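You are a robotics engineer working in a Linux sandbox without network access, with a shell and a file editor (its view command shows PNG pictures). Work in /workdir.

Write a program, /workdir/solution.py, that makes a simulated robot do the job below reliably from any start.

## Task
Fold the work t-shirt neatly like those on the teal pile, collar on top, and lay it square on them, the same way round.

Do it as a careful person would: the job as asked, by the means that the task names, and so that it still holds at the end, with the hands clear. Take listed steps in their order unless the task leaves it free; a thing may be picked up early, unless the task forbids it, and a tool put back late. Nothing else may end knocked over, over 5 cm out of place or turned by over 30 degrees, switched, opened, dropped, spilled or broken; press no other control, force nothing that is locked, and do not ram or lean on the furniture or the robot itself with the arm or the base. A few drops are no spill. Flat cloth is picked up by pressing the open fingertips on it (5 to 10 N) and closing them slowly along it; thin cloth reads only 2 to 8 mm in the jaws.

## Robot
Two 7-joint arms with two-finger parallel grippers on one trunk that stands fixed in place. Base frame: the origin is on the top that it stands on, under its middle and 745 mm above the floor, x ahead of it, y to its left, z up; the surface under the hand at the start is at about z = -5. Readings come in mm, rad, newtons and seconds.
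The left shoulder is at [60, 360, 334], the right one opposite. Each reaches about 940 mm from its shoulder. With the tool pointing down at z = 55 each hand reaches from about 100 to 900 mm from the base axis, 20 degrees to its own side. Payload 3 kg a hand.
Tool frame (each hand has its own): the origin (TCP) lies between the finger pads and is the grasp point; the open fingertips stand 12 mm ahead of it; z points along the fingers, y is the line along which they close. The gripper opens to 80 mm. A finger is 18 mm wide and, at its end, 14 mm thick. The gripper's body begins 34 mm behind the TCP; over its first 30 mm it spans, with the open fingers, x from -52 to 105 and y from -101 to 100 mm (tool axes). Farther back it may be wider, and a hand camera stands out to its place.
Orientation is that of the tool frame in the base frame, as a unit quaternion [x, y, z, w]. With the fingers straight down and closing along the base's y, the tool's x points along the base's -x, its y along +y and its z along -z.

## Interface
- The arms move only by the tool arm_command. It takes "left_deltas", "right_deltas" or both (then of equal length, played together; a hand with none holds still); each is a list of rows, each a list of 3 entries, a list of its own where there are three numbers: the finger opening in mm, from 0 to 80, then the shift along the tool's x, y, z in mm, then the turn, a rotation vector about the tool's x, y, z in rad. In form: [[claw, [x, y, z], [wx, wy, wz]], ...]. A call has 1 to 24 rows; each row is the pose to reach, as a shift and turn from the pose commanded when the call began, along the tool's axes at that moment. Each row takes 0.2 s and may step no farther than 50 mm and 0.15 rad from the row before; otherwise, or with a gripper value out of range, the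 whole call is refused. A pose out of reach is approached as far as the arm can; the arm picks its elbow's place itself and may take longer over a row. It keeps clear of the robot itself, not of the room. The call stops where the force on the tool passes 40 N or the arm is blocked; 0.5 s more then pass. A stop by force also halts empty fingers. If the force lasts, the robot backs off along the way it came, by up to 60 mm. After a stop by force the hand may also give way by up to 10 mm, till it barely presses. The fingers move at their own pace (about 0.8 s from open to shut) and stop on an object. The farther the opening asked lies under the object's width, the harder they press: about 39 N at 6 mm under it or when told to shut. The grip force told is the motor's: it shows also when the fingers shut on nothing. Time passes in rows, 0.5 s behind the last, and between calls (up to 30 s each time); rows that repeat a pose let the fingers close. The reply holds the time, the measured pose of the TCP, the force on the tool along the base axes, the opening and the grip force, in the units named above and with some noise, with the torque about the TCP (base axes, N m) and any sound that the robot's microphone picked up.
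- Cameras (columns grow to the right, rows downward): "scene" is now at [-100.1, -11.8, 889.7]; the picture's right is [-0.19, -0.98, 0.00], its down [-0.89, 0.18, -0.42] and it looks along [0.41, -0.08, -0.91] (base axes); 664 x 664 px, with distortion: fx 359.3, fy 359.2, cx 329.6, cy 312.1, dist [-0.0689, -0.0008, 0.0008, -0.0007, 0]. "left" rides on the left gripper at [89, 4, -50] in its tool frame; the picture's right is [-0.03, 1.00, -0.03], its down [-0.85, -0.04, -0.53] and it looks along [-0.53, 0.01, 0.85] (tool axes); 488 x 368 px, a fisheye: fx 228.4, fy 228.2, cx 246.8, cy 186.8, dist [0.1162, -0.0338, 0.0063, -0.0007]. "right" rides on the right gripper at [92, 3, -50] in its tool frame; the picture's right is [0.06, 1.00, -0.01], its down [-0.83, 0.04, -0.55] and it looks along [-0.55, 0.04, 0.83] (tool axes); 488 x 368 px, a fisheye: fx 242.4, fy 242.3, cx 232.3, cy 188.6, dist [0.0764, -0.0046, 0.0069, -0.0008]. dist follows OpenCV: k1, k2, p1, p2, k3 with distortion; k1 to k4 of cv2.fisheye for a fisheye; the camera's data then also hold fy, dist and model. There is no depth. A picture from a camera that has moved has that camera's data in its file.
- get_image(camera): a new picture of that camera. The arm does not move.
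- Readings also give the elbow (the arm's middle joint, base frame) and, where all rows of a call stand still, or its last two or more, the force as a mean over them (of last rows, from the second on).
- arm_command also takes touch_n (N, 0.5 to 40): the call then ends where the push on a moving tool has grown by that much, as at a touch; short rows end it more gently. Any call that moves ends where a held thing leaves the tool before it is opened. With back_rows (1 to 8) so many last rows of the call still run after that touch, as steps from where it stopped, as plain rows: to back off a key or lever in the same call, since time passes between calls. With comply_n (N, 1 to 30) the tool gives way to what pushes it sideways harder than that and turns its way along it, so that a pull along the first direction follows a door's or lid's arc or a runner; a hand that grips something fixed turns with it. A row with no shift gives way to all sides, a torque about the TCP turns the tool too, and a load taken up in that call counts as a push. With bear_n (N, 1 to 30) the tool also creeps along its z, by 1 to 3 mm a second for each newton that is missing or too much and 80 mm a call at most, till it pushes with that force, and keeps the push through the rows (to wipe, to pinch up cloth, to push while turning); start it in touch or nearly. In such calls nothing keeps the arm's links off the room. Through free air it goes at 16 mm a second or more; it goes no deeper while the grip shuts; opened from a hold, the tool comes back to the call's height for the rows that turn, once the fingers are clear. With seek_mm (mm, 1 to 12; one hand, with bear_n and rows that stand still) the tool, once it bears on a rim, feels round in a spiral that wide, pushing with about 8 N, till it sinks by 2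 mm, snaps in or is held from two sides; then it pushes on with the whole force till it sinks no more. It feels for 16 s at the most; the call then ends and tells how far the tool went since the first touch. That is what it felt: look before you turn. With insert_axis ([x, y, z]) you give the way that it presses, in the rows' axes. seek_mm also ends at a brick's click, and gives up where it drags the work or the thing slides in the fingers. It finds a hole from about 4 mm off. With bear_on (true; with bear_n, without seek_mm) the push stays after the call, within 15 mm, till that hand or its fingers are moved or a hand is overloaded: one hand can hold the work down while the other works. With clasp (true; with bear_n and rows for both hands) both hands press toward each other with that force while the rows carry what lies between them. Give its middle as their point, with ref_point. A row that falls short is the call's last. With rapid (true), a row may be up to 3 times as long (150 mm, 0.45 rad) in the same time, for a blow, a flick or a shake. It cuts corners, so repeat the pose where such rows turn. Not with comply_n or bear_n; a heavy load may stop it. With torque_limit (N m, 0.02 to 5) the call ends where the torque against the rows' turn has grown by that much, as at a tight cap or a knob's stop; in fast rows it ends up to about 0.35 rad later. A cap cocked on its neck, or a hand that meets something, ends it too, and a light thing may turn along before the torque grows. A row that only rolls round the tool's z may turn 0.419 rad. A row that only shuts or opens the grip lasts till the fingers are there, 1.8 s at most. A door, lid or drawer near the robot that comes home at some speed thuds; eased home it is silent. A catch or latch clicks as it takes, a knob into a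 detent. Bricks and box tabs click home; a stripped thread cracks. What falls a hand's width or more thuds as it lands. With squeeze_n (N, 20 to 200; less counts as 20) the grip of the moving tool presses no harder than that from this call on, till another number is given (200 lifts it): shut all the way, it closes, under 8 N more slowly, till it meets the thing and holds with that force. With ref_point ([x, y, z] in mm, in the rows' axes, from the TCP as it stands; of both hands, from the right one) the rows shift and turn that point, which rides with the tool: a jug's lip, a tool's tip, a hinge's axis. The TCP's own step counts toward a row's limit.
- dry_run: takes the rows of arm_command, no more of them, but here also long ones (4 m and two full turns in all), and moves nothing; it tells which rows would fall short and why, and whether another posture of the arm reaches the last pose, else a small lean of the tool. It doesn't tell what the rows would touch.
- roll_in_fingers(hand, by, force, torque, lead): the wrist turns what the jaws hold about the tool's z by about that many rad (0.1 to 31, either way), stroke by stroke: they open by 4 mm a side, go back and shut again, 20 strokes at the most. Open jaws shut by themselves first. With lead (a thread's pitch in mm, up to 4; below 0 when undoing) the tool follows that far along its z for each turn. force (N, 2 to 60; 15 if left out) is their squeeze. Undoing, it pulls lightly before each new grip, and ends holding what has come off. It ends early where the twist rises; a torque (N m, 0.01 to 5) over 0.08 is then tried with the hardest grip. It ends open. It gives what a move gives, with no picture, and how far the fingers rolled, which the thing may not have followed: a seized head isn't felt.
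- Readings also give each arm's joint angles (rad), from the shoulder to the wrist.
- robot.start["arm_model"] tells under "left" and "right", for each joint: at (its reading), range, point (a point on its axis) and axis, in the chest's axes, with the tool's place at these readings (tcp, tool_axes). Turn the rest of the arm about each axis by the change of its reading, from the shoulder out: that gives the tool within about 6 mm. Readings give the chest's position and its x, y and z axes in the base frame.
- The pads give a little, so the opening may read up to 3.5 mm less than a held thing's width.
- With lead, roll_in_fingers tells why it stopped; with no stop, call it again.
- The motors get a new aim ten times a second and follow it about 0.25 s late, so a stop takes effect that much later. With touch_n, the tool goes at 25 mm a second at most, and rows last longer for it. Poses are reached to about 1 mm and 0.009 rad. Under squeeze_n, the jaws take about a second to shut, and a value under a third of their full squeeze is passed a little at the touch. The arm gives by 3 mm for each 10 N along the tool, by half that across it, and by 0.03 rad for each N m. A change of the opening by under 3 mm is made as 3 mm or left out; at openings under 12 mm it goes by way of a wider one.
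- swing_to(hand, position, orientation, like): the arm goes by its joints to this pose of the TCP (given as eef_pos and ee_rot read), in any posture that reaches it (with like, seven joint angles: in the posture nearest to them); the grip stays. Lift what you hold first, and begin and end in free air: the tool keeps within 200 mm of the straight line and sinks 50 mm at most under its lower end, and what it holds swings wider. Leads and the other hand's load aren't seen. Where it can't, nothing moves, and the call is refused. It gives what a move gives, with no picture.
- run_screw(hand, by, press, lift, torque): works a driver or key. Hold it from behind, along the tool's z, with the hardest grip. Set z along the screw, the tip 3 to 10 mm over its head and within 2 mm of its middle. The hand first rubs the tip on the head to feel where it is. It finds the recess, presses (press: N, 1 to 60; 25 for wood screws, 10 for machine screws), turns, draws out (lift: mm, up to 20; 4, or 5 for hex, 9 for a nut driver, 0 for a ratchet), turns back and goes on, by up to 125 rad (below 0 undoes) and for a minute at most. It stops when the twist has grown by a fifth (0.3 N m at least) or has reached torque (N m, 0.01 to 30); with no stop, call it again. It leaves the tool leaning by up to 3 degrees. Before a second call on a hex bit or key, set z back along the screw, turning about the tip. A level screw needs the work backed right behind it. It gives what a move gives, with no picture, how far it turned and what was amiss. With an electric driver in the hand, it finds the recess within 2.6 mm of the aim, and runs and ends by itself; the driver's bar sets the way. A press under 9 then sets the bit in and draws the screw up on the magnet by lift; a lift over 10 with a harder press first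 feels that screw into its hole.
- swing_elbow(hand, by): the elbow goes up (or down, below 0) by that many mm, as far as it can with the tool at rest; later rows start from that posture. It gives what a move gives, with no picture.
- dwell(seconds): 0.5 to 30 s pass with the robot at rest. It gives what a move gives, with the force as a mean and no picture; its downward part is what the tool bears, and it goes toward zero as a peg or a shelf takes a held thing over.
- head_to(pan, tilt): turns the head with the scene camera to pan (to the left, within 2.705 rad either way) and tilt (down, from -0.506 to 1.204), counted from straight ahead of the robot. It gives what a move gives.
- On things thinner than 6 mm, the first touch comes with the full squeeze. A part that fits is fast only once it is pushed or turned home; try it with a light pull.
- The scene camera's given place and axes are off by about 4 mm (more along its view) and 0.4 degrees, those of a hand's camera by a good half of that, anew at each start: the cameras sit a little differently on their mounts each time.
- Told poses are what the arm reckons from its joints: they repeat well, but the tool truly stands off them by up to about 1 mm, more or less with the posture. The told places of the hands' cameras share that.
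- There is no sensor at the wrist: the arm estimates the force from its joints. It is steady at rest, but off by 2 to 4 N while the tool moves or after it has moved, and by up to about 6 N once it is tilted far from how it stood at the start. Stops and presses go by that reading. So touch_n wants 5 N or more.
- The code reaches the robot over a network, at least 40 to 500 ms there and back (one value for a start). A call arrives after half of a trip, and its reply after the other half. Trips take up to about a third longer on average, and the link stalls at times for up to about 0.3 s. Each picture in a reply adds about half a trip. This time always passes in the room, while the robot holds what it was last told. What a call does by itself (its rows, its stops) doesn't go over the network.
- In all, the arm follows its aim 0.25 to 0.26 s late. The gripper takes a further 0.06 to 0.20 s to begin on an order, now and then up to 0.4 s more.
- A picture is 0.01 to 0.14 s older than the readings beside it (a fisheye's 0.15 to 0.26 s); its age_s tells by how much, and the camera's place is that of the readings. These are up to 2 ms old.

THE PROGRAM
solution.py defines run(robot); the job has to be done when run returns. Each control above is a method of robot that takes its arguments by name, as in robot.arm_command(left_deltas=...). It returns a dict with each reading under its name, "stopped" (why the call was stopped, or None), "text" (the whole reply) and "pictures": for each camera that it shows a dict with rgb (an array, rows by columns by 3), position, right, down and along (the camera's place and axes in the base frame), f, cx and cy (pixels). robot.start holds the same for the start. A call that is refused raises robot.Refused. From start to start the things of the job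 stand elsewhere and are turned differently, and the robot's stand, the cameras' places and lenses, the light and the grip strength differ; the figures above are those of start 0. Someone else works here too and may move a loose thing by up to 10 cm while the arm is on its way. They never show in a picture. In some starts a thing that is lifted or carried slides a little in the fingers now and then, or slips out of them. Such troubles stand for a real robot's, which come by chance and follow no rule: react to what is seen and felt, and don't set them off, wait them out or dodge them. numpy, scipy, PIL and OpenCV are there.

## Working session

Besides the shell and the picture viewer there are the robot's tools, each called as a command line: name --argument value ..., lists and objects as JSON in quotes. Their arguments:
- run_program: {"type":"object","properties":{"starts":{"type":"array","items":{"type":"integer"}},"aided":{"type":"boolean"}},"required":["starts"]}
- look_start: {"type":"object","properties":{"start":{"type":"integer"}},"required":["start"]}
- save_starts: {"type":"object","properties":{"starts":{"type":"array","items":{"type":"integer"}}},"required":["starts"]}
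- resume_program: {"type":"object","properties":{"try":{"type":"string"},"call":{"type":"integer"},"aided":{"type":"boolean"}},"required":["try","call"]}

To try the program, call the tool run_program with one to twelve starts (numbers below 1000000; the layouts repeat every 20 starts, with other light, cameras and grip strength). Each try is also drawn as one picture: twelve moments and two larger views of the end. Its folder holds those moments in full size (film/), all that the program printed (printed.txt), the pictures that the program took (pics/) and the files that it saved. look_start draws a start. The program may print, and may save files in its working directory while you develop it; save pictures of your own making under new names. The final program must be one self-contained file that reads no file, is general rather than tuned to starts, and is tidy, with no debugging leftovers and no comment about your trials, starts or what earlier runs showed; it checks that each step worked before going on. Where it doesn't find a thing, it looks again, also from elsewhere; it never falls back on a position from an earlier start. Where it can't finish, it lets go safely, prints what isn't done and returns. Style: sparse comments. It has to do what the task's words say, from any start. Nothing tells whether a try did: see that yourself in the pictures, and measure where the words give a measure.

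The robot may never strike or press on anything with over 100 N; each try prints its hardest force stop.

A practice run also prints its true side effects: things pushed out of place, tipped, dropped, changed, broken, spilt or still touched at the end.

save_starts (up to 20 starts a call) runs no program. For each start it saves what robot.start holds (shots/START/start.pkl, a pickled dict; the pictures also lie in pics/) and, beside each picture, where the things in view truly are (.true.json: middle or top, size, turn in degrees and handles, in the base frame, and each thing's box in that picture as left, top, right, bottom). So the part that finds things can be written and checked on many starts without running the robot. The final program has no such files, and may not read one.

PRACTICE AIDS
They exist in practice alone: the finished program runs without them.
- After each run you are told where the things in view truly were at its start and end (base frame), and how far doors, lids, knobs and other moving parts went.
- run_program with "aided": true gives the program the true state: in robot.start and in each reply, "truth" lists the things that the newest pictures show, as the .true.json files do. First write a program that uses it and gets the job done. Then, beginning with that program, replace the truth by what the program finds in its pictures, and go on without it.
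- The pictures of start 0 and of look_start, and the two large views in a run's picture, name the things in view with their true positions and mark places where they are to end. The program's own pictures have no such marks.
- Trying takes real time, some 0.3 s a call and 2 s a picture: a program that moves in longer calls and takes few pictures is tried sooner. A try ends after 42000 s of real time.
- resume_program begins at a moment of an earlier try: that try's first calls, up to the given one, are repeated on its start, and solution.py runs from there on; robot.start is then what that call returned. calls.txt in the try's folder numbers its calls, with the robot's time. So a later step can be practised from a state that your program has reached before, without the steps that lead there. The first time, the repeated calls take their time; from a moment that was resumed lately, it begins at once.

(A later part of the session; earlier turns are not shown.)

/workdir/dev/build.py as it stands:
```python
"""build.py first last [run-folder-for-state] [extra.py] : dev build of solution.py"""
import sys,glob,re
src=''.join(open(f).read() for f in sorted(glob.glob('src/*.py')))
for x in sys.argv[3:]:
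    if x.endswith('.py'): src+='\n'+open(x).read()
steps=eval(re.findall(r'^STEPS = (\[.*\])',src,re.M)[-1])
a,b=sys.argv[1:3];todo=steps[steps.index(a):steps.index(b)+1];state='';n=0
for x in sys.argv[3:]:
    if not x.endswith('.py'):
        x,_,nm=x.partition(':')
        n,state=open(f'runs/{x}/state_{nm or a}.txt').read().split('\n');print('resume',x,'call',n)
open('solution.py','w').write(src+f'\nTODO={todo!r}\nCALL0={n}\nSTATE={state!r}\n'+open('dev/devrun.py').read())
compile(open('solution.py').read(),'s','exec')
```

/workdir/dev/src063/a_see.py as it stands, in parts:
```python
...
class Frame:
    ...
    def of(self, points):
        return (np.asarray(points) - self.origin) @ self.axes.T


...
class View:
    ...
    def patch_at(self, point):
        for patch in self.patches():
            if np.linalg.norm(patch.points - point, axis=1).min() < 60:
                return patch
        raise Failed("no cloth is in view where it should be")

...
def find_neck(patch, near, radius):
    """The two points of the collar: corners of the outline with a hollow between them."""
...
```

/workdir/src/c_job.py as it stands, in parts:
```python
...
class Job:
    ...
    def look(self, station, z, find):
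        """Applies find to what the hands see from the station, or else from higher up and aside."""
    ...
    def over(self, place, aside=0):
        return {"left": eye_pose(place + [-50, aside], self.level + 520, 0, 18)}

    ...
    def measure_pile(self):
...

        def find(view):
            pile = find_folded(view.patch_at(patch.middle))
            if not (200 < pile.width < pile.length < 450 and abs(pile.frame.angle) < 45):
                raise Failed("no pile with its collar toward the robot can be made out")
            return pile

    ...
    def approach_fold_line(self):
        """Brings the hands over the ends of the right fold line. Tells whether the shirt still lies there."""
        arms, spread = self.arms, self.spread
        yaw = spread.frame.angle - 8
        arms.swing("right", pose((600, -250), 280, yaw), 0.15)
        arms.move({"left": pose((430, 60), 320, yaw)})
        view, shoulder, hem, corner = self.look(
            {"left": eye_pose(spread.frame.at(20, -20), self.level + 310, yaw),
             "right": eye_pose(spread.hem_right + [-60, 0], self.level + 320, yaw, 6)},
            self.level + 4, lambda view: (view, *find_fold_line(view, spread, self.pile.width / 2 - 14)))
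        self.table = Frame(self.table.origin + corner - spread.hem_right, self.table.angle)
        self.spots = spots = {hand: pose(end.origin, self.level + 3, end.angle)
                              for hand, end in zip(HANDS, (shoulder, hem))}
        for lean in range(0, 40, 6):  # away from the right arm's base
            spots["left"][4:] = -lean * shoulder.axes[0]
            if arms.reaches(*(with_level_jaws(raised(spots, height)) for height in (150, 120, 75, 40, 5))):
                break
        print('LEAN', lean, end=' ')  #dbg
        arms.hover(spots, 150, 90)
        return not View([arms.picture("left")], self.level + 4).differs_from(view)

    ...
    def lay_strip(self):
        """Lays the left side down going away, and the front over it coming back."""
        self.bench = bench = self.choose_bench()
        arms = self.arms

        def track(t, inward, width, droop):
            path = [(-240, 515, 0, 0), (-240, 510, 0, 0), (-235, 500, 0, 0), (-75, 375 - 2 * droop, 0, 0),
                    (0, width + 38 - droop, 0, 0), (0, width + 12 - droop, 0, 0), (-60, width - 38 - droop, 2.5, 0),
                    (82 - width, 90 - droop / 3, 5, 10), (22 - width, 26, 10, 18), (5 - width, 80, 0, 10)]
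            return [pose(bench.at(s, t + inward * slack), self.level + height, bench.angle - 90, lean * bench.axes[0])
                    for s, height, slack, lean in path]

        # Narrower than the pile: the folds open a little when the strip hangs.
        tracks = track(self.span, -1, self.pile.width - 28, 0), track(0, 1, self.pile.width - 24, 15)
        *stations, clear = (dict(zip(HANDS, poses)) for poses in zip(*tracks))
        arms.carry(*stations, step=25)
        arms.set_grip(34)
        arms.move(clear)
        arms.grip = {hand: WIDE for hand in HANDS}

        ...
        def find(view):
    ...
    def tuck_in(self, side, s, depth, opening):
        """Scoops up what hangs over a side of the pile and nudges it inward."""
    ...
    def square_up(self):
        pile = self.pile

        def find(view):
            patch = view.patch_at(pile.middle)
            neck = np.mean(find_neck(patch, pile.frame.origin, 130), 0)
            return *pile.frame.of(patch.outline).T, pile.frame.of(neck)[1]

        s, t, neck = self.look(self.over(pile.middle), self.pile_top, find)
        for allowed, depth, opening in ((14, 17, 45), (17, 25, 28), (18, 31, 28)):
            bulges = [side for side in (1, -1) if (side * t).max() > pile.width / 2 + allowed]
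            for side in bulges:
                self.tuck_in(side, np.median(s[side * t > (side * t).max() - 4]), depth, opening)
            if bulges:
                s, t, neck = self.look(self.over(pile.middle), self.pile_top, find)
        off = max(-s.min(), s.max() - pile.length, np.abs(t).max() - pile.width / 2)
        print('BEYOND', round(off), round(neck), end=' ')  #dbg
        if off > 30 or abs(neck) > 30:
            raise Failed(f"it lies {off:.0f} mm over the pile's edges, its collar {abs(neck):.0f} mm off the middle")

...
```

run_program --starts '[162,142,122,145,160,136,146,144]' --aided true

```text
start 162: the program ran to its end; ended at 60 s after 35 calls; force stops 0; side effects: none; picture: runs/065_start162/film.png
truly, at the start (base frame, mm): work t-shirt middle [386.0, -30.0, 4.0], its own corners (two of the hem, then the upper outer ends) [[627.0, -246.0, -4.0], [683.0, 213.0, 7.0], [287.0, 292.0, 8.0], [232.0, -376.0, 1.0]], the middle of its top edge [153.0, -37.0, -4.0], 72% lying open; folded work t-shirt middle [478.0, 484.0, 23.0], turned 72.0 degrees; folded work t-shirt middle [477.0, 496.0, 3.0], turned 69.0 degrees
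truly, at the end (base frame, mm): work t-shirt middle [505.0, -126.0, 1.0], its own corners (two of the hem, then the upper outer ends) [[396.0, -475.0, -4.0], [459.0, -473.0, -4.0], [466.0, 34.0, -5.0], [603.0, 36.0, -1.0]], the middle of its top edge [555.0, 174.0, -4.0], 49% lying open
PILE 28.0 347 270 LEAN 0 PINCH 4.1@35 4.4@30 
HANG hem [12, -3, -347] sleeve [25, -137, -457] edge [-30.  80.] | [-73, 3] -187 | [-100, 3] -188 | [-100, 3] -187 STRIP [(-125, 117), (-125, 124), (-131, 124)] -13 [(30, 0.49)] END 34 58.3 wall 353

start 142: the program ran to its end; ended at 54 s after 35 calls; force stops 0; side effects: none; picture: runs/065_start142/film.png
truly, at the start (base frame, mm): work t-shirt middle [386.0, -30.0, 4.0], its own corners (two of the hem, then the upper outer ends) [[627.0, -246.0, -4.0], [683.0, 213.0, 7.0], [287.0, 292.0, 8.0], [232.0, -376.0, 1.0]], the middle of its top edge [153.0, -37.0, -4.0], 72% lying open; folded work t-shirt middle [478.0, 484.0, 23.0], turned 72.0 degrees; folded work t-shirt middle [477.0, 496.0, 3.0], turned 69.0 degrees
truly, at the end (base frame, mm): work t-shirt middle [509.0, -124.0, 0.0], its own corners (two of the hem, then the upper outer ends) [[394.0, -470.0, -4.0], [459.0, -463.0, -4.0], [473.0, 32.0, -5.0], [601.0, 31.0, -1.0]], the middle of its top edge [562.0, 173.0, -4.0], 49% lying open
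PILE 30.0 349 271 LEAN 0 PINCH 3.6@38 3.6@38 
HANG hem [4, 2, -350] sleeve [28, -143, -452] edge [-30.  80.] | [-85, 3] -182 | [-105, 3] -185 | [-107, 3] -184 STRIP [(-130, 117), (-130, 127), (-131, 124)] -13 [(30, 0.49)] END 34 53.6 wall 301

start 122: the program ran to its end; ended at 60 s after 34 calls; force stops 0; side effects: none; picture: runs/065_start122/film.png
truly, at the start (base frame, mm): work t-shirt middle [386.0, -30.0, 4.0], its own corners (two of the hem, then the upper outer ends) [[627.0, -246.0, -4.0], [683.0, 213.0, 7.0], [287.0, 292.0, 8.0], [232.0, -376.0, 1.0]], the middle of its top edge [153.0, -37.0, -4.0], 72% lying open; folded work t-shirt middle [478.0, 484.0, 23.0], turned 72.0 degrees; folded work t-shirt middle [477.0, 496.0, 3.0], turned 69.0 degrees
truly, at the end (base frame, mm): work t-shirt middle [504.0, -132.0, 1.0], its own corners (two of the hem, then the upper outer ends) [[390.0, -482.0, -4.0], [441.0, -471.0, -4.0], [468.0, 27.0, -5.0], [605.0, 24.0, -1.0]], the middle of its top edge [560.0, 166.0, -4.0], 49% lying open
PILE 28.0 348 270 LEAN 0 PINCH 3.7@30 4.0@39 
HANG hem [6, -6, -351] sleeve [30, -133, -455] edge [-30.  80.] | [-90, 3] -181 | [-120, 3] -181 | [-119, 3] -182 STRIP [(-130, 119), (-126, 126), (-126, 125)] -8 [(28, 0.49)] END 33 57.9 wall 348

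start 145: the program ran to its end; ended at 59 s after 35 calls; force stops 0; side effects: none; picture: runs/065_start145/film.png
truly, at the start (base frame, mm): work t-shirt middle [425.0, -44.0, 9.0], its own corners (two of the hem, then the upper outer ends) [[667.0, -260.0, 1.0], [722.0, 200.0, 12.0], [326.0, 277.0, 13.0], [272.0, -390.0, 5.0]], the middle of its top edge [192.0, -52.0, 1.0], 72% lying open; folded work t-shirt middle [520.0, 510.0, 28.0], turned 90.0 degrees; folded work t-shirt middle [515.0, 509.0, 8.0], turned 88.0 degrees
truly, at the end (base frame, mm): work t-shirt middle [516.0, -145.0, 6.0], its own corners (two of the hem, then the upper outer ends) [[423.0, -494.0, 0.0], [478.0, -491.0, 0.0], [485.0, 4.0, 0.0], [605.0, 14.0, 3.0]], the middle of its top edge [562.0, 157.0, 1.0], 49% lying open
PILE 32.0 349 271 LEAN 0 PINCH 3.6@26 3.9@25 
HANG hem [14, -1, -347] sleeve [37, -145, -451] edge [-75.  18.] | [-75, 3] -169 | [-102, 3] -169 | [-103, 3] -170 STRIP [(-133, 118), (-131, 132), (-125, 126)] -10 [(31, 0.49)] END 34 57.9 wall 350

start 160: the program ran to its end; ended at 47 s after 34 calls; force stops 0; side effects: none; picture: runs/065_start160/film.png
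truly, at the start (base frame, mm): work t-shirt middle [350.0, -5.0, 6.0], its own corners (two of the hem, then the upper outer ends) [[630.0, -169.0, -3.0], [593.0, 292.0, 9.0], [189.0, 290.0, 9.0], [269.0, -375.0, 2.0]], the middle of its top edge [124.0, -59.0, -3.0], 72% lying open
truly, at the end (base frame, mm): work t-shirt middle [521.0, -96.0, 4.0], its own corners (two of the hem, then the upper outer ends) [[478.0, -453.0, -1.0], [532.0, -447.0, -3.0], [478.0, 37.0, -4.0], [563.0, 80.0, 1.0]], the middle of its top edge [533.0, 207.0, -3.0], 49% lying open
PILE 33.0 346 270 LEAN 0 PINCH 3.5@38 3.9@38 
HANG hem [22, -8, -347] sleeve [33, -156, -444] edge [-34.  80.] | [-73, 3] -164 | [-96, 3] -164 | [-95, 3] -166 STRIP [(-134, 115), (-129, 130), (-125, 128)] -8 [(36, 0.49)] END 33 46.9 wall 342

start 136: the program ran to its end; ended at 58 s after 35 calls; force stops 0; side effects: none; picture: runs/065_start136/film.png
truly, at the start (base frame, mm): work t-shirt middle [436.0, -51.0, 3.0], its own corners (two of the hem, then the upper outer ends) [[698.0, -242.0, -6.0], [708.0, 220.0, 6.0], [306.0, 259.0, 6.0], [318.0, -411.0, -1.0]], the middle of its top edge [206.0, -82.0, -6.0], 72% lying open; folded work t-shirt middle [399.0, 540.0, 22.0], turned 87.0 degrees; folded work t-shirt middle [394.0, 548.0, 1.0], turned 85.0 degrees
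truly, at the end (base frame, mm): work t-shirt middle [527.0, -101.0, 0.0], its own corners (two of the hem, then the upper outer ends) [[468.0, -461.0, -6.0], [514.0, -439.0, -6.0], [478.0, 48.0, -7.0], [586.0, 68.0, -3.0]], the middle of its top edge [537.0, 198.0, -6.0], 48% lying open
PILE 25.0 349 271 LEAN 0 PINCH 3.5@30 4.7@9 
HANG hem [18, 4, -359] sleeve [28, -141, -450] edge [-51.  80.] | [-86, 3] -175 | [-112, 3] -176 | [-112, 3] -177 STRIP [(-129, 119), (-127, 127), (-126, 123)] -10 [(35, 0.48)] END 34 56.8 wall 349

start 146: the program ran to its end; ended at 59 s after 36 calls; force stops 0; side effects: none; picture: runs/065_start146/film.png
truly, at the start (base frame, mm): work t-shirt middle [380.0, -57.0, 8.0], its own corners (two of the hem, then the upper outer ends) [[639.0, -251.0, -1.0], [656.0, 211.0, 11.0], [254.0, 256.0, 11.0], [256.0, -414.0, 4.0]], the middle of its top edge [149.0, -84.0, -1.0], 72% lying open; folded work t-shirt middle [545.0, 485.0, 27.0], turned 73.0 degrees; folded work t-shirt middle [544.0, 499.0, 6.0], turned 70.0 degrees
truly, at the end (base frame, mm): work t-shirt middle [518.0, -136.0, 5.0], its own corners (two of the hem, then the upper outer ends) [[406.0, -482.0, -1.0], [461.0, -477.0, -1.0], [492.0, 17.0, -2.0], [584.0, 26.0, 2.0]], the middle of its top edge [582.0, 161.0, -1.0], 49% lying open
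PILE 27.0 349 271 LEAN 6 PINCH 4.1@22 4.3@21 
HANG hem [11, 7, -353] sleeve [28, -142, -452] edge [-76.  50.] | [-83, 2] -172 | [-110, 2] -176 | [-110, 2] -176 STRIP [(-122, 121), (-124, 128), (-131, 117)] -3 [(31, 0.49)] END 35 57.8 wall 339

start 144: the program ran to its end; ended at 61 s after 34 calls; force stops 0; side effects: none; picture: runs/065_start144/film.png
truly, at the start (base frame, mm): work t-shirt middle [389.0, -60.0, 1.0], its own corners (two of the hem, then the upper outer ends) [[634.0, -272.0, -8.0], [683.0, 188.0, 4.0], [286.0, 260.0, 4.0], [241.0, -408.0, -2.0]], the middle of its top edge [156.0, -71.0, -8.0], 72% lying open; folded work t-shirt middle [458.0, 510.0, 20.0], turned 86.0 degrees; folded work t-shirt middle [454.0, 513.0, 0.0], turned 84.0 degrees
truly, at the end (base frame, mm): work t-shirt middle [535.0, -120.0, -2.0], its own corners (two of the hem, then the upper outer ends) [[436.0, -472.0, -8.0], [487.0, -465.0, -8.0], [496.0, 34.0, -8.0], [629.0, 39.0, -4.0]], the middle of its top edge [582.0, 180.0, -8.0], 49% lying open
PILE 24.0 350 272 LEAN 0 PINCH 4.2@8 5.3@6 
HANG hem [16, -2, -356] sleeve [29, -136, -454] edge [-30.  80.] | [-85, 3] -180 | [-112, 3] -181 | [-112, 3] -180 STRIP [(-127, 122), (-126, 130), (-126, 123)] -2 [(32, 0.49)] END 33 59.9 wall 324
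```

```bash
cd /workdir && python dev/strip2.py 065
```

```text
start122 ang -102.3 at [ 497. -172.] len 678 [(-129, 119), (-126, 127), (-125, 125), (-124, 125), (-126, 124)] neck -9.0 tips ds -8.0 hem [689, 680, 676]
start136 ang -93.7 at [ 525. -144.] len 676 [(-129, 116), (-127, 128), (-126, 125), (-123, 122), (-123, 122)] neck -11.0 tips ds -8.0 hem [687, 676, 668]
start142 ang -102.0 at [ 507. -163.] len 676 [(-130, 116), (-122, 124), (-129, 127), (-132, 131), (-129, 123)] neck -13.0 tips ds -1.0 hem [685, 676, 679]
start144 ang -99.4 at [ 530. -156.] len 679 [(-126, 121), (-126, 126), (-124, 128), (-123, 125), (-124, 122)] neck -3.0 tips ds -4.0 hem [691, 679, 682]
start145 ang -100.1 at [ 511. -181.] len 683 [(-134, 119), (-132, 128), (-132, 133), (-131, 129), (-126, 127)] neck -10.0 tips ds -3.0 hem [690, 684, 681]
start146 ang -101.7 at [ 516. -175.] len 681 [(-123, 122), (-126, 125), (-125, 129), (-129, 128), (-131, 118)] neck -4.0 tips ds 3.0 hem [686, 680, 683]
start160 ang -93.2 at [ 519. -134.] len 677 [(-133, 115), (-127, 130), (-129, 129), (-129, 128), (-125, 126)] neck -8.0 tips ds -2.0 hem [690, 676, 680]
start162 ang -101.5 at [ 499. -166.] len 677 [(-124, 117), (-120, 123), (-124, 124), (-129, 129), (-130, 123)] neck -14.0 tips ds -2.0 hem [689, 677, 679]
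```

View /workdir/pics/h.png

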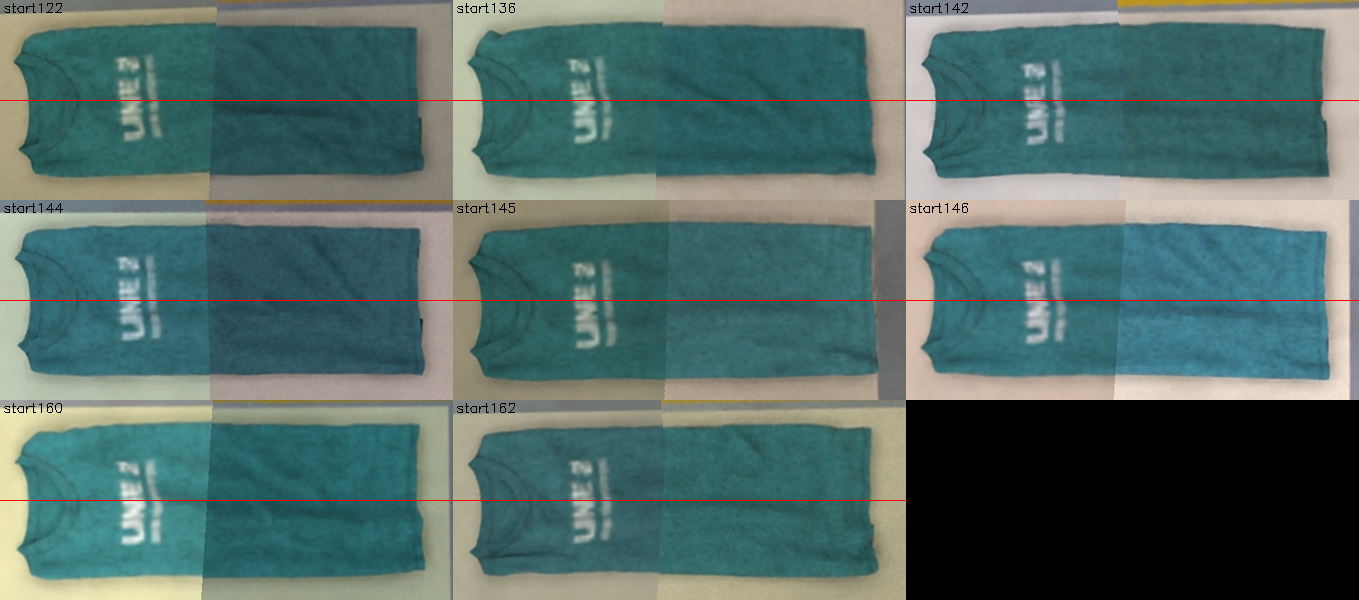

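```bash
cd /workdir && python - <<'EOF'
p='src/c_job.py';s=open(p).read()
s=s.replace("(-75, 375 - 2 * droop, 0, 0)","(-75, 375 - 1.7 * droop, 0, 0)")
s=s.replace("self.pile.width - 28, 0), track(0, 1, self.pile.width - 24, 15)","self.pile.width - 25, 0), track(0, 1, self.pile.width - 13, 15)")
s=s.replace("self.pile.width / 2 - 14)","self.pile.width / 2 - 11)")
s=s.replace("((14, 17, 45), (17, 25, 28), (18, 31, 28))","((14, 17, 45), (17, 25, 4), (18, 31, 4))")
a=s.index('        def find(view):\n            patch = view.patch_at(pile.middle)\n            neck');b=s.index("        off = max(-s.min()")
s=s[:a]+'''        def outline(view):
            return pile.frame.of(view.patch_at(pile.middle).outline).T

        def with_neck(view):
            points = find_neck(view.patch_at(pile.middle), pile.frame.origin, 130)
            return *outline(view), pile.frame.of(points)[:, 1].mean()

        for allowed, depth, opening in ((14, 17, 45), (17, 25, 4), (18, 31, 4)):
            s, t = self.look(self.over(pile.middle), self.pile_top, outline)
            bulges = [side for side in (1, -1) if (side * t).max() > pile.width / 2 + allowed]
            if not bulges:
                break
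            for side in bulges:
                self.tuck_in(side, np.median(s[side * t > (side * t).max() - 4]), depth, opening)
        s, t, neck = self.look(self.over(pile.middle), self.pile_top, with_neck)
'''+s[b:]
open(p,'w').write(s)
EOF
python dev/res_tuck.py 063_start162 063_start144 053_start143
```

```text
063_start162 call 72
063_start144 call 78
053_start143 call 73
```

resume_program --try "063_start162" --call 72 --aided true

```text
start 162: the program ran to its end; ended at 198 s after 20 calls; force stops 0; side effects: none; picture: runs/066_start162/film.png
truly, at the start (base frame, mm): work t-shirt middle [386.0, -30.0, 4.0], its own corners (two of the hem, then the upper outer ends) [[627.0, -246.0, -4.0], [683.0, 213.0, 7.0], [287.0, 292.0, 8.0], [232.0, -376.0, 1.0]], the middle of its top edge [153.0, -37.0, -4.0], 72% lying open; folded work t-shirt middle [478.0, 484.0, 23.0], turned 72.0 degrees; folded work t-shirt middle [477.0, 496.0, 3.0], turned 69.0 degrees
truly, at the end (base frame, mm): work t-shirt middle [501.0, 445.0, 46.0], its own corners (two of the hem, then the upper outer ends) [[343.0, 408.0, 41.0], [421.0, 595.0, 37.0], [439.0, 507.0, 40.0], [400.0, 453.0, 47.0]], the middle of its top edge [329.0, 499.0, 35.0], 28% lying open; folded work t-shirt middle [474.0, 447.0, 23.0], turned 74.0 degrees; folded work t-shirt middle [472.0, 461.0, 3.0], turned 71.0 degrees
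(161, -136)
TUCK 1 103 [ 2.  1. -2.] [103. 131.] (166, -136)
TUCK 1 96 [ 1.  0. -1.] [ 96. 123.] (165, -136)
TUCK 1 92 [ 0.  1. -1.] [ 92. 117.] (156, -136)
BEYOND 25 8
```

resume_program --try "063_start144" --call 78 --aided true

```text
start 144: the program crashed; ended at 213 s after 24 calls; force stops 0; side effects: staff pile was pushed out of place; picture: runs/067_start144/film.png
truly, at the start (base frame, mm): work t-shirt middle [389.0, -60.0, 1.0], its own corners (two of the hem, then the upper outer ends) [[634.0, -272.0, -8.0], [683.0, 188.0, 4.0], [286.0, 260.0, 4.0], [241.0, -408.0, -2.0]], the middle of its top edge [156.0, -71.0, -8.0], 72% lying open; folded work t-shirt middle [458.0, 510.0, 20.0], turned 86.0 degrees; folded work t-shirt middle [454.0, 513.0, 0.0], turned 84.0 degrees
truly, at the end (base frame, mm): work t-shirt middle [475.0, 428.0, 42.0], its own corners (two of the hem, then the upper outer ends) [[324.0, 345.0, 35.0], [346.0, 509.0, 33.0], [407.0, 445.0, 35.0], [386.0, 466.0, 51.0]], the middle of its top edge [293.0, 440.0, 32.0], 29% lying open
(145, -196)
TUCK -1 76 [ 0. -2.  3.] [  76. -193.] (147, -191)
TUCK -1 80 [ 1. -1.  1.] [  80. -193.] (147, -187)
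TUCK -1 93 [ 1. -1.  1.] [  93. -193.] (148, -184)
AGAIN the shirt's collar cannot be made out (147, -185)
AGAIN the shirt's collar cannot be made out (145, -185)
AGAIN the shirt's collar cannot be made out Traceback (most recent call last):
  File "<frozen runpy>", line 203, in _run_module_as_main
  File "<frozen runpy>", line 88, in _run_code
  File "solution.py", line 923, in run
    job.arms.picture=picture;job.square_up()
                             ~~~~~~~~~~~~~^^
  File "solution.py", line 866, in square_up
    s, t, neck = self.look(self.over(pile.middle), self.pile_top, with_neck)
                 ~~~~~~~~~^^^^^^^^^^^^^^^^^^^^^^^^^^^^^^^^^^^^^^^^^^^^^^^^^^
  File "solution.py", line 554, in look
    raise why
  File "solution.py", line 550, in look
    return find(View([self.arms.picture(hand) for hand in poses], z))
  File "solution.py", line 856, in with_neck
    points = find_neck(view.patch_at(pile.middle), pile.frame.origin, 130)
  File "solution.py", line 203, in find_neck
    raise Failed("the shirt's collar cannot be made out")
<run_path>.Failed: the shirt's collar cannot be made out
```

resume_program --try "053_start143" --call 73 --aided true

```text
start 143: the program ran to its end; ended at 246 s after 24 calls; force stops 0; side effects: staff pile was pushed out of place; picture: runs/068_start143/film.png
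truly, at the start (base frame, mm): work t-shirt middle [409.0, -31.0, 4.0], its own corners (two of the hem, then the upper outer ends) [[659.0, -236.0, -4.0], [696.0, 225.0, 7.0], [297.0, 287.0, 8.0], [270.0, -382.0, 1.0]], the middle of its top edge [177.0, -48.0, -4.0], 72% lying open; folded work t-shirt middle [537.0, 483.0, 24.0], turned 85.0 degrees; folded work t-shirt middle [532.0, 491.0, 3.0], turned 83.0 degrees
truly, at the end (base frame, mm): work t-shirt middle [544.0, 374.0, 49.0], its own corners (two of the hem, then the upper outer ends) [[391.0, 329.0, 41.0], [434.0, 454.0, 41.0], [476.0, 412.0, 45.0], [454.0, 365.0, 57.0]], the middle of its top edge [365.0, 395.0, 35.0], 28% lying open; folded work t-shirt middle [525.0, 372.0, 24.0], turned 82.0 degrees; folded work t-shirt middle [521.0, 383.0, 3.0], turned 80.0 degrees
(151, -161)
TUCK 1 134 [-1.  0.  1.] [134. 131.] TUCK -1 98 [ 1. -2. -0.] [  98. -131.] (152, -159)
TUCK -1 105 [ 0. -0.  1.] [ 105. -123.] (151, -153)
TUCK -1 93 [ 1. -2.  0.] [  93. -117.] (152, -146)
BEYOND 18 -1
```

```bash
cd /workdir && python -c "
import cv2,numpy as np,glob
cv2.imwrite('pics/h.png',np.vstack([cv2.imread(f) for f in sorted(glob.glob('runs/*/sheet.png'))[-3:]]))"
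```

```text
Traceback (most recent call last):
  File "<string>", line 3, in <module>
    cv2.imwrite('pics/h.png',np.vstack([cv2.imread(f) for f in sorted(glob.glob('runs/*/sheet.png'))[-3:]]))
                             ~~~~~~~~~^^^^^^^^^^^^^^^^^^^^^^^^^^^^^^^^^^^^^^^^^^^^^^^^^^^^^^^^^^^^^^^^^^^^^
ValueError: all the input array dimensions except for the concatenation axis must match exactly, but along dimension 1, the array at index 0 has size 1270 and the array at index 1 has size 1524
```

View /workdir/pics/h.png

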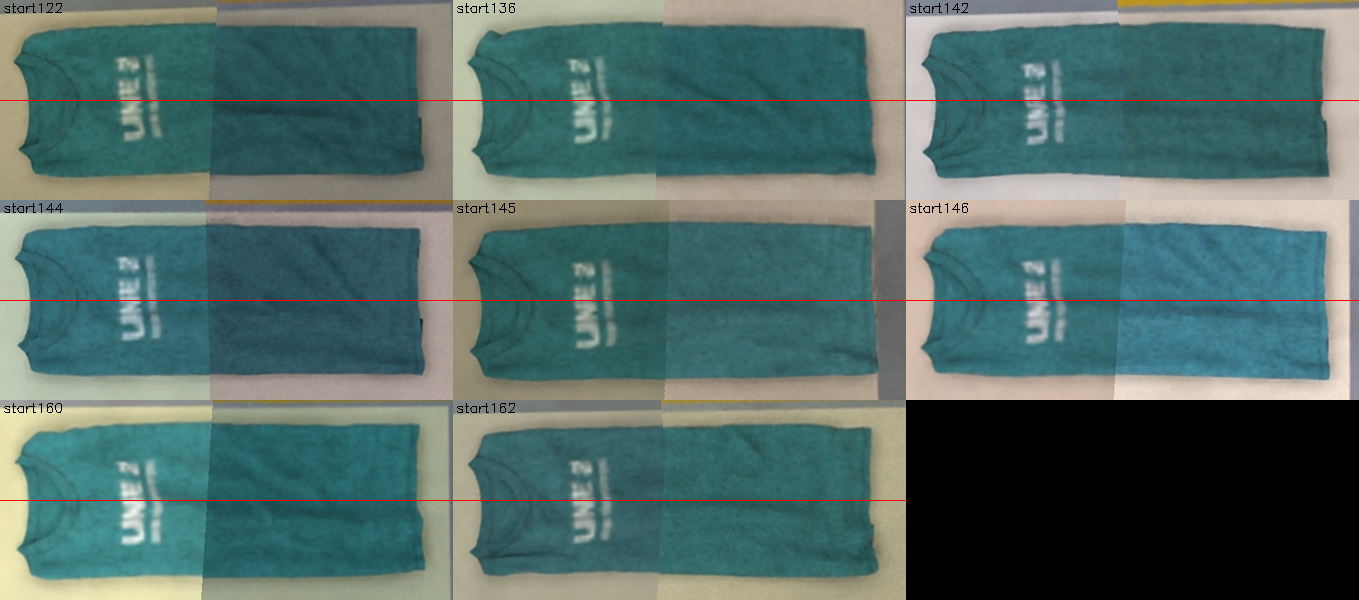

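```bash
cd /workdir && python dev/build.py survey return_pile
```

```text
(no output)
```

run_program --starts '[162,142,143,144,145,135,139,150,151,160,117,126]' --aided true

```text
start 162: the program ran to its end; ended at 111 s after 61 calls; force stops 0; side effects: staff tee is still touched; picture: runs/069_start162/film.png
truly, at the start (base frame, mm): work t-shirt middle [386.0, -30.0, 4.0], its own corners (two of the hem, then the upper outer ends) [[627.0, -246.0, -4.0], [683.0, 213.0, 7.0], [287.0, 292.0, 8.0], [232.0, -376.0, 1.0]], the middle of its top edge [153.0, -37.0, -4.0], 72% lying open; folded work t-shirt middle [478.0, 484.0, 23.0], turned 72.0 degrees; folded work t-shirt middle [477.0, 496.0, 3.0], turned 69.0 degrees
truly, at the end (base frame, mm): work t-shirt middle [377.0, 378.0, 290.0], its own corners (two of the hem, then the upper outer ends) [[360.0, 285.0, 130.0], [402.0, 416.0, 137.0], [400.0, 393.0, 193.0], [373.0, 401.0, 220.0]], the middle of its top edge [360.0, 364.0, 112.0], 6% lying open; folded work t-shirt middle [471.0, 449.0, 23.0], turned 73.0 degrees; folded work t-shirt middle [470.0, 462.0, 3.0], turned 71.0 degrees
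PILE 26.0 349 271 LEAN 0 PINCH 4.4@33 3.7@33 STRIP [(-128, 115), (-124, 124), (-124, 121)] -11 OFF [-1. 35.] 3.5 [1. 5. 7.] OFF [ 5. -1.] APART 21 PINCH 7.0@30 6.7@34 ROLL [5. 9.] 1   NOTE 60 right : row 12 (row 12: the arm would meet the other arm; short by 25.0 mm and 0.017 rad)
AT [[389.0, 451.0, 443.0, -104.0, -1.0, -6.0], [364.0, 303.0, 442.0, 77.0, 3.0, 12.0]]
EXC lay_on_pile an arm cannot reach its place
[(466, 0.07)] END 60 110.5 wall 1348

start 142: the program ran to its end; ended at 173 s after 87 calls; force stops 0; side effects: none; picture: runs/069_start142/film.png
truly, at the start (base frame, mm): work t-shirt middle [386.0, -30.0, 4.0], its own corners (two of the hem, then the upper outer ends) [[627.0, -246.0, -4.0], [683.0, 213.0, 7.0], [287.0, 292.0, 8.0], [232.0, -376.0, 1.0]], the middle of its top edge [153.0, -37.0, -4.0], 72% lying open; folded work t-shirt middle [478.0, 484.0, 23.0], turned 72.0 degrees; folded work t-shirt middle [477.0, 496.0, 3.0], turned 69.0 degrees
truly, at the end (base frame, mm): work t-shirt middle [496.0, 489.0, 46.0], its own corners (two of the hem, then the upper outer ends) [[357.0, 479.0, 40.0], [400.0, 604.0, 38.0], [430.0, 529.0, 38.0], [401.0, 517.0, 44.0]], the middle of its top edge [330.0, 560.0, 35.0], 28% lying open; folded work t-shirt middle [479.0, 483.0, 23.0], turned 72.0 degrees; folded work t-shirt middle [478.0, 496.0, 3.0], turned 70.0 degrees
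PILE 32.0 347 270 LEAN 0 PINCH 3.9@38 3.9@38 STRIP [(-127, 124), (-131, 130), (-134, 124)] -21 OFF [-1. 35.] 2.8 [2. 5. 6.] OFF [ 5. -2.] APART 18 PINCH 6.5@30 6.0@31 ROLL [2. 1.] 1 TUCK 1 88 [0. 2. 0.] [ 88. 131.] BEYOND 18 26 OFF [  4. -37.] -0.2 [ 3.  0. -0.] OFF [1. 6.] [(80, 0.28)] END 86 172.2 wall 1668

start 143: the program ran to its end; ended at 207 s after 87 calls; force stops 0; side effects: none; picture: runs/069_start143/film.png
truly, at the start (base frame, mm): work t-shirt middle [409.0, -31.0, 4.0], its own corners (two of the hem, then the upper outer ends) [[659.0, -236.0, -4.0], [696.0, 225.0, 7.0], [297.0, 287.0, 8.0], [270.0, -382.0, 1.0]], the middle of its top edge [177.0, -48.0, -4.0], 72% lying open; folded work t-shirt middle [537.0, 483.0, 24.0], turned 85.0 degrees; folded work t-shirt middle [532.0, 491.0, 3.0], turned 83.0 degrees
truly, at the end (base frame, mm): work t-shirt middle [559.0, 481.0, 51.0], its own corners (two of the hem, then the upper outer ends) [[414.0, 399.0, 43.0], [435.0, 534.0, 39.0], [509.0, 468.0, 58.0], [479.0, 524.0, 63.0]], the middle of its top edge [380.0, 500.0, 35.0], 28% lying open; folded work t-shirt middle [541.0, 478.0, 24.0], turned 84.0 degrees; folded work t-shirt middle [536.0, 486.0, 3.0], turned 82.0 degrees
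PILE 32.0 348 271 LEAN 0 PINCH 4.6@6 5.3@6 STRIP [(-139, 118), (-130, 133), (-128, 127)] -10 OFF [ -6. 110.] 5.2 [-1. -2.  1.] OFF [ 4. 35.] 4.0 [-1.  3.  8.] OFF [ 7. -1.] APART 22 PINCH 8.2@14 7.8@17 ROLL [0. 2.] 1 BEYOND 14 2 OFF [   1. -112.] 1.9 [-0. -4.  3.] OFF [ 5. -2.] [(89, 0.28)] END 86 205.6 wall 1889

start 144: the program ran to its end; ended at 248 s after 108 calls; force stops 0; side effects: none; picture: runs/069_start144/film.png
truly, at the start (base frame, mm): work t-shirt middle [389.0, -60.0, 1.0], its own corners (two of the hem, then the upper outer ends) [[634.0, -272.0, -8.0], [683.0, 188.0, 4.0], [286.0, 260.0, 4.0], [241.0, -408.0, -2.0]], the middle of its top edge [156.0, -71.0, -8.0], 72% lying open; folded work t-shirt middle [458.0, 510.0, 20.0], turned 86.0 degrees; folded work t-shirt middle [454.0, 513.0, 0.0], turned 84.0 degrees
truly, at the end (base frame, mm): work t-shirt middle [474.0, 510.0, 44.0], its own corners (two of the hem, then the upper outer ends) [[339.0, 417.0, 57.0], [337.0, 581.0, 35.0], [408.0, 506.0, 41.0], [378.0, 515.0, 48.0]], the middle of its top edge [292.0, 545.0, 32.0], 29% lying open; folded work t-shirt middle [460.0, 505.0, 20.0], turned 86.0 degrees; folded work t-shirt middle [456.0, 509.0, 0.0], turned 83.0 degrees
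PILE 24.0 350 272 LEAN 6 PINCH 3.8@25 4.6@6 STRIP [(-128, 128), (-131, 132), (-133, 120)] -1 OFF [-4. 85.] 3.8 [-0.  1.  1.] OFF [ 2. 41.] 3.2 [-1.  5.  8.] OFF [ 7. -1.] APART 19 PINCH 6.8@21 6.8@17 ROLL [0. 2.] 1 TUCK 1 68 [0. 1. 1.] [ 67. 132.] TUCK -1 115 [ 0. -1.  0.] [ 115. -132.] TUCK 1 60 [0. 0. 1.] [ 60. 124.] TUCK 1 96 [0. 0. 0.] [ 96. 118.] BEYOND 18 24 OFF [  3. -86.] -0.2 [ 2. -1.  0.] OFF [-1.  1.] [(88, 0.29)] END 107 247.7 wall 1932

start 145: the program ran to its end; ended at 172 s after 80 calls; force stops 0; side effects: none; picture: runs/069_start145/film.png
truly, at the start (base frame, mm): work t-shirt middle [425.0, -44.0, 9.0], its own corners (two of the hem, then the upper outer ends) [[667.0, -260.0, 1.0], [722.0, 200.0, 12.0], [326.0, 277.0, 13.0], [272.0, -390.0, 5.0]], the middle of its top edge [192.0, -52.0, 1.0], 72% lying open; folded work t-shirt middle [520.0, 510.0, 28.0], turned 90.0 degrees; folded work t-shirt middle [515.0, 509.0, 8.0], turned 88.0 degrees
truly, at the end (base frame, mm): work t-shirt middle [540.0, 515.0, 52.0], its own corners (two of the hem, then the upper outer ends) [[393.0, 439.0, 48.0], [394.0, 558.0, 42.0], [459.0, 517.0, 47.0], [457.0, 535.0, 63.0]], the middle of its top edge [363.0, 519.0, 40.0], 28% lying open; folded work t-shirt middle [519.0, 506.0, 28.0], turned 90.0 degrees; folded work t-shirt middle [515.0, 504.0, 8.0], turned 88.0 degrees
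PILE 33.0 347 271 LEAN 0 PINCH 3.9@26 4.2@25 STRIP [(-127, 123), (-129, 128), (-133, 125)] 0 OFF [ -9. 135.] 5.2 [-3.  6. 11.] OFF [5. 0.] APART 19 PINCH 7.3@29 8.1@23 ROLL [5. 3.] 1 BEYOND 14 9 OFF [  -5. -135.] 0.2 [-1. -3.  0.] OFF [4. 4.] [(80, 0.28)] END 79 170.8 wall 1716

start 135: the program ran to its end; ended at 188 s after 92 calls; force stops 0; side effects: none; picture: runs/069_start135/film.png
truly, at the start (base frame, mm): work t-shirt middle [426.0, 2.0, 4.0], its own corners (two of the hem, then the upper outer ends) [[728.0, -116.0, -4.0], [620.0, 334.0, 7.0], [222.0, 269.0, 8.0], [403.0, -376.0, 1.0]], the middle of its top edge [211.0, -86.0, -4.0], 72% lying open; folded work t-shirt middle [319.0, 532.0, 24.0], turned 100.0 degrees
truly, at the end (base frame, mm): work t-shirt middle [341.0, 530.0, 46.0], its own corners (two of the hem, then the upper outer ends) [[228.0, 443.0, 37.0], [202.0, 578.0, 39.0], [283.0, 529.0, 40.0], [239.0, 532.0, 55.0]], the middle of its top edge [154.0, 494.0, 37.0], 29% lying open; folded work t-shirt middle [323.0, 528.0, 24.0], turned 99.0 degrees; folded work t-shirt middle [316.0, 540.0, 3.0], turned 97.0 degrees
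PILE 29.0 351 272 LEAN 0 PINCH 4.0@34 4.0@33 STRIP [(-134, 129), (-129, 135), (-130, 127)] -7 OFF [ 0. 85.] 4.6 [ 2. -2.  1.] OFF [7. 2.] APART 18 PINCH 5.8@32 6.5@28 ROLL [0. 7.] 1 TUCK -1 69 [ 2. -2.  1.] [  69. -132.] TUCK -1 66 [ 1. -2.  0.] [  66. -124.] BEYOND 19 0 OFF [  7. -83.] 1.2 [ 0. -4.  4.] OFF [ 5. -7.] [(78, 0.29)] END 91 187.7 wall 1855

start 139: the program ran to its end; ended at 200 s after 93 calls; force stops 0; side effects: none; picture: runs/069_start139/film.png
truly, at the start (base frame, mm): work t-shirt middle [419.0, 41.0, 3.0], its own corners (two of the hem, then the upper outer ends) [[712.0, -97.0, -5.0], [635.0, 359.0, 6.0], [233.0, 321.0, 7.0], [370.0, -334.0, 0.0]], the middle of its top edge [198.0, -33.0, -5.0], 72% lying open; folded work t-shirt middle [407.0, 602.0, 23.0], turned 103.0 degrees
truly, at the end (base frame, mm): work t-shirt middle [428.0, 609.0, 48.0], its own corners (two of the hem, then the upper outer ends) [[300.0, 488.0, 40.0], [291.0, 606.0, 40.0], [376.0, 585.0, 47.0], [352.0, 622.0, 47.0]], the middle of its top edge [249.0, 579.0, 34.0], 28% lying open; folded work t-shirt middle [407.0, 600.0, 23.0], turned 103.0 degrees; folded work t-shirt middle [403.0, 600.0, 2.0], turned 101.0 degrees
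PILE 32.0 347 270 LEAN 0 PINCH 3.8@32 4.2@32 STRIP [(-130, 123), (-128, 134), (-144, 126)] -4 OFF [-20. 199.] 4.8 [ 2.  1. -0.] OFF [-1. 95.] 3.8 [1. 1. 0.] OFF [ 8. 34.] -0.0 [ 1.  4. -1.] OFF [11. -6.] APART 18 PINCH 8.0@12 6.6@23 ROLL [0. 3.] 1 BEYOND 19 11 OFF [ -10. -207.] 0.1 [-0. -1. -1.] OFF [7. 0.] [(81, 0.28)] END 92 199.7 wall 1779

start 150: the program ran to its end; ended at 202 s after 102 calls; force stops 0; side effects: none; picture: runs/069_start150/film.png
truly, at the start (base frame, mm): work t-shirt middle [402.0, -90.0, 4.0], its own corners (two of the hem, then the upper outer ends) [[706.0, -203.0, -5.0], [591.0, 245.0, 7.0], [194.0, 175.0, 7.0], [384.0, -468.0, 0.0]], the middle of its top edge [188.0, -181.0, -5.0], 72% lying open; folded work t-shirt middle [399.0, 467.0, 23.0], turned 104.0 degrees; folded work t-shirt middle [394.0, 466.0, 3.0], turned 101.0 degrees
truly, at the end (base frame, mm): work t-shirt middle [429.0, 462.0, 47.0], its own corners (two of the hem, then the upper outer ends) [[335.0, 385.0, 49.0], [283.0, 509.0, 38.0], [377.0, 449.0, 53.0], [331.0, 462.0, 58.0]], the middle of its top edge [253.0, 432.0, 34.0], 29% lying open; folded work t-shirt middle [402.0, 461.0, 23.0], turned 103.0 degrees; folded work t-shirt middle [397.0, 459.0, 3.0], turned 101.0 degrees
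PILE 22.0 349 272 LEAN 18 PINCH 3.8@23 4.1@23 STRIP [(-128, 126), (-124, 135), (-134, 124)] -1 OFF [-3. 75.] 0.4 [-1. -0.  1.] OFF [ 3. 38.] 3.2 [-3.  5. 10.] OFF [ 7. -3.] APART 18 PINCH 6.7@14 6.7@15 ROLL [0. 0.] 1 TUCK -1 108 [-0.  0.  1.] [ 108. -132.] TUCK -1 112 [-0.  0.  0.] [ 112. -124.] BEYOND 27 7 OFF [  4. -78.] 0.7 [-0.  0.  2.] OFF [ 15. -12.] [(81, 0.29)] END 101 201.2 wall 1804

start 151: the program ran to its end; ended at 190 s after 86 calls; force stops 0; side effects: none; picture: runs/069_start151/film.png
truly, at the start (base frame, mm): work t-shirt middle [353.0, 11.0, 7.0], its own corners (two of the hem, then the upper outer ends) [[615.0, -180.0, -1.0], [625.0, 283.0, 10.0], [223.0, 321.0, 11.0], [235.0, -348.0, 4.0]], the middle of its top edge [122.0, -20.0, -1.0], 72% lying open; folded work t-shirt middle [460.0, 531.0, 26.0], turned 85.0 degrees; folded work t-shirt middle [454.0, 540.0, 6.0], turned 83.0 degrees
truly, at the end (base frame, mm): work t-shirt middle [477.0, 526.0, 50.0], its own corners (two of the hem, then the upper outer ends) [[324.0, 445.0, 46.0], [332.0, 584.0, 44.0], [414.0, 522.0, 52.0], [409.0, 564.0, 58.0]], the middle of its top edge [299.0, 540.0, 38.0], 28% lying open; folded work t-shirt middle [460.0, 527.0, 26.0], turned 85.0 degrees; folded work t-shirt middle [455.0, 535.0, 6.0], turned 83.0 degrees
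PILE 27.0 349 272 LEAN 0 PINCH 4.0@34 3.9@34 STRIP [(-127, 121), (-126, 130), (-129, 129)] -9 OFF [-5. 95.] 0.5 [0. 2. 1.] OFF [ 3. -8.] APART 18 PINCH 7.2@28 7.5@27 ROLL [0. 6.] 1 TUCK -1 76 [ 0. -3.  3.] [  76. -132.] BEYOND 15 -4 OFF [  -2. -103.] 0.4 [-0. -4.  0.] OFF [ 2. -6.] [(83, 0.28)] END 85 189.2 wall 1847

start 160: the program ran to its end; ended at 187 s after 93 calls; force stops 0; side effects: none; picture: runs/069_start160/film.png
truly, at the start (base frame, mm): work t-shirt middle [350.0, -5.0, 6.0], its own corners (two of the hem, then the upper outer ends) [[630.0, -169.0, -3.0], [593.0, 292.0, 9.0], [189.0, 290.0, 9.0], [269.0, -375.0, 2.0]], the middle of its top edge [124.0, -59.0, -3.0], 72% lying open
truly, at the end (base frame, mm): work t-shirt middle [437.0, 544.0, 49.0], its own corners (two of the hem, then the upper outer ends) [[328.0, 453.0, 38.0], [302.0, 580.0, 39.0], [393.0, 546.0, 55.0], [345.0, 566.0, 60.0]], the middle of its top edge [255.0, 509.0, 36.0], 29% lying open; folded work t-shirt middle [414.0, 536.0, 25.0], turned 95.0 degrees; folded work t-shirt middle [410.0, 535.0, 4.0], turned 93.0 degrees
PILE 33.0 346 270 LEAN 0 PINCH 3.5@38 4.1@38 STRIP [(-133, 120), (-130, 131), (-132, 128)] -7 OFF [ -6. 110.] -1.3 [ 0. -0. -0.] OFF [ 4. -9.] APART 18 PINCH 7.3@30 7.5@30 ROLL [0. 5.] 1 TUCK -1 86 [-0.  0. -0.] [  86. -131.] TUCK -1 77 [-0. -0.  1.] [  77. -123.] BEYOND 23 -18 OFF [  -3. -119.] 0.1 [-1. -2.  1.] OFF [ 5. -5.] [(81, 0.29)] END 92 187.0 wall 1833

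start 117: the program ran to its end; ended at 185 s after 96 calls; force stops 0; side effects: none; picture: runs/069_start117/film.png
truly, at the start (base frame, mm): work t-shirt middle [352.0, -32.0, 6.0], its own corners (two of the hem, then the upper outer ends) [[658.0, -139.0, -3.0], [534.0, 307.0, 9.0], [137.0, 228.0, 9.0], [343.0, -410.0, 2.0]], the middle of its top edge [140.0, -128.0, -3.0], 72% lying open
truly, at the end (base frame, mm): work t-shirt middle [352.0, 495.0, 48.0], its own corners (two of the hem, then the upper outer ends) [[253.0, 364.0, 43.0], [216.0, 518.0, 39.0], [281.0, 497.0, 45.0], [266.0, 474.0, 56.0]], the middle of its top edge [164.0, 445.0, 36.0], 29% lying open; folded work t-shirt middle [339.0, 493.0, 25.0], turned 103.0 degrees; folded work t-shirt middle [334.0, 494.0, 4.0], turned 101.0 degrees
PILE 28.0 350 272 LEAN 18 PINCH 3.8@37 4.3@32 STRIP [(-131, 135), (-137, 141), (-148, 131)] 2 OFF [ 0. 75.] 2.9 [-0. -2.  0.] OFF [ 4. 21.] APART 18 PINCH 6.2@34 5.7@33 ROLL [0. 2.] 1 TUCK -1 96 [ 2. -2. -1.] [  96. -132.] TUCK -1 85 [ 1. -2. -2.] [  85. -124.] BEYOND 21 -8 OFF [  4. -54.] 0.8 [-0. -4.  0.] OFF [  2. -10.] [(85, 0.29)] END 95 184.6 wall 1792

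start 126: the program ran to its end; ended at 170 s after 84 calls; force stops 0; side effects: none; picture: runs/069_start126/film.png
truly, at the start (base frame, mm): work t-shirt middle [380.0, -57.0, 8.0], its own corners (two of the hem, then the upper outer ends) [[639.0, -251.0, -1.0], [656.0, 211.0, 11.0], [254.0, 255.0, 11.0], [256.0, -414.0, 4.0]], the middle of its top edge [149.0, -84.0, -1.0], 72% lying open; folded work t-shirt middle [545.0, 485.0, 27.0], turned 73.0 degrees; folded work t-shirt middle [544.0, 499.0, 6.0], turned 70.0 degrees
truly, at the end (base frame, mm): work t-shirt middle [567.0, 476.0, 50.0], its own corners (two of the hem, then the upper outer ends) [[415.0, 450.0, 42.0], [447.0, 578.0, 40.0], [500.0, 508.0, 44.0], [487.0, 518.0, 59.0]], the middle of its top edge [391.0, 527.0, 38.0], 28% lying open; folded work t-shirt middle [545.0, 479.0, 27.0], turned 73.0 degrees; folded work t-shirt middle [543.0, 493.0, 6.0], turned 70.0 degrees
PILE 29.0 349 271 LEAN 6 PINCH 4.4@23 4.1@25 STRIP [(-130, 114), (-128, 132), (-133, 123)] -11 OFF [-3. 75.] 5.8 [ 4.  7. 14.] OFF [6. 0.] APART 20 PINCH 7.1@28 7.6@29 ROLL [4. 0.] 0.25 BEYOND 20 -2 OFF [  3. -75.] -0.4 [-2. -2. -2.] OFF [ 8. -6.] [(79, 0.28)] END 83 168.7 wall 1742
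```

```bash
cd /workdir && python dev/ev.py 6 069
```

```text
069_start117 tips [[-13, -77], [-20, 62]] end [362, 360, 359] sides [(-146, 139), (-146, 139), (-141, 134)]
069_start126 tips [[-1, -78], [-3, 72]] end [363, 363, 361] sides [(-147, 137), (-137, 134), (-128, 134)]
069_start135 tips [[-5, -68], [-18, 68]] end [369, 359, 364] sides [(-145, 144), (-143, 143), (-131, 136)]
069_start139 tips [[-5, -65], [-4, 89]] end [356, 366, 364] sides [(-143, 139), (-133, 137), (-134, 129)]
069_start142 tips [[-17, -48], [-4, 98]] end [351, 366, 357] sides [(-135, 152), (-131, 145), (-130, 138)]
069_start143 tips [[-9, -74], [-10, 78]] end [359, 362, 360] sides [(-136, 142), (-137, 141), (-129, 141)]
069_start144 tips [[-15, -48], [-5, 96]] end [352, 358, 361] sides [(-142, 153), (-142, 149), (-137, 143)]
069_start145 tips [[-2, -66], [-5, 84]] end [360, 360, 361] sides [(-134, 147), (-129, 144), (-128, 138)]
069_start150 tips [[7, -60], [8, 75]] end [364, 367, 370] sides [(-139, 145), (-142, 141), (-134, 130)]
069_start151 tips [[-2, -78], [-9, 70]] end [357, 360, 355] sides [(-149, 135), (-141, 135), (-132, 130)]
069_start160 tips [[1, -94], [-15, 57]] end [371, 367, 360] sides [(-151, 137), (-144, 138), (-128, 140)]
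```

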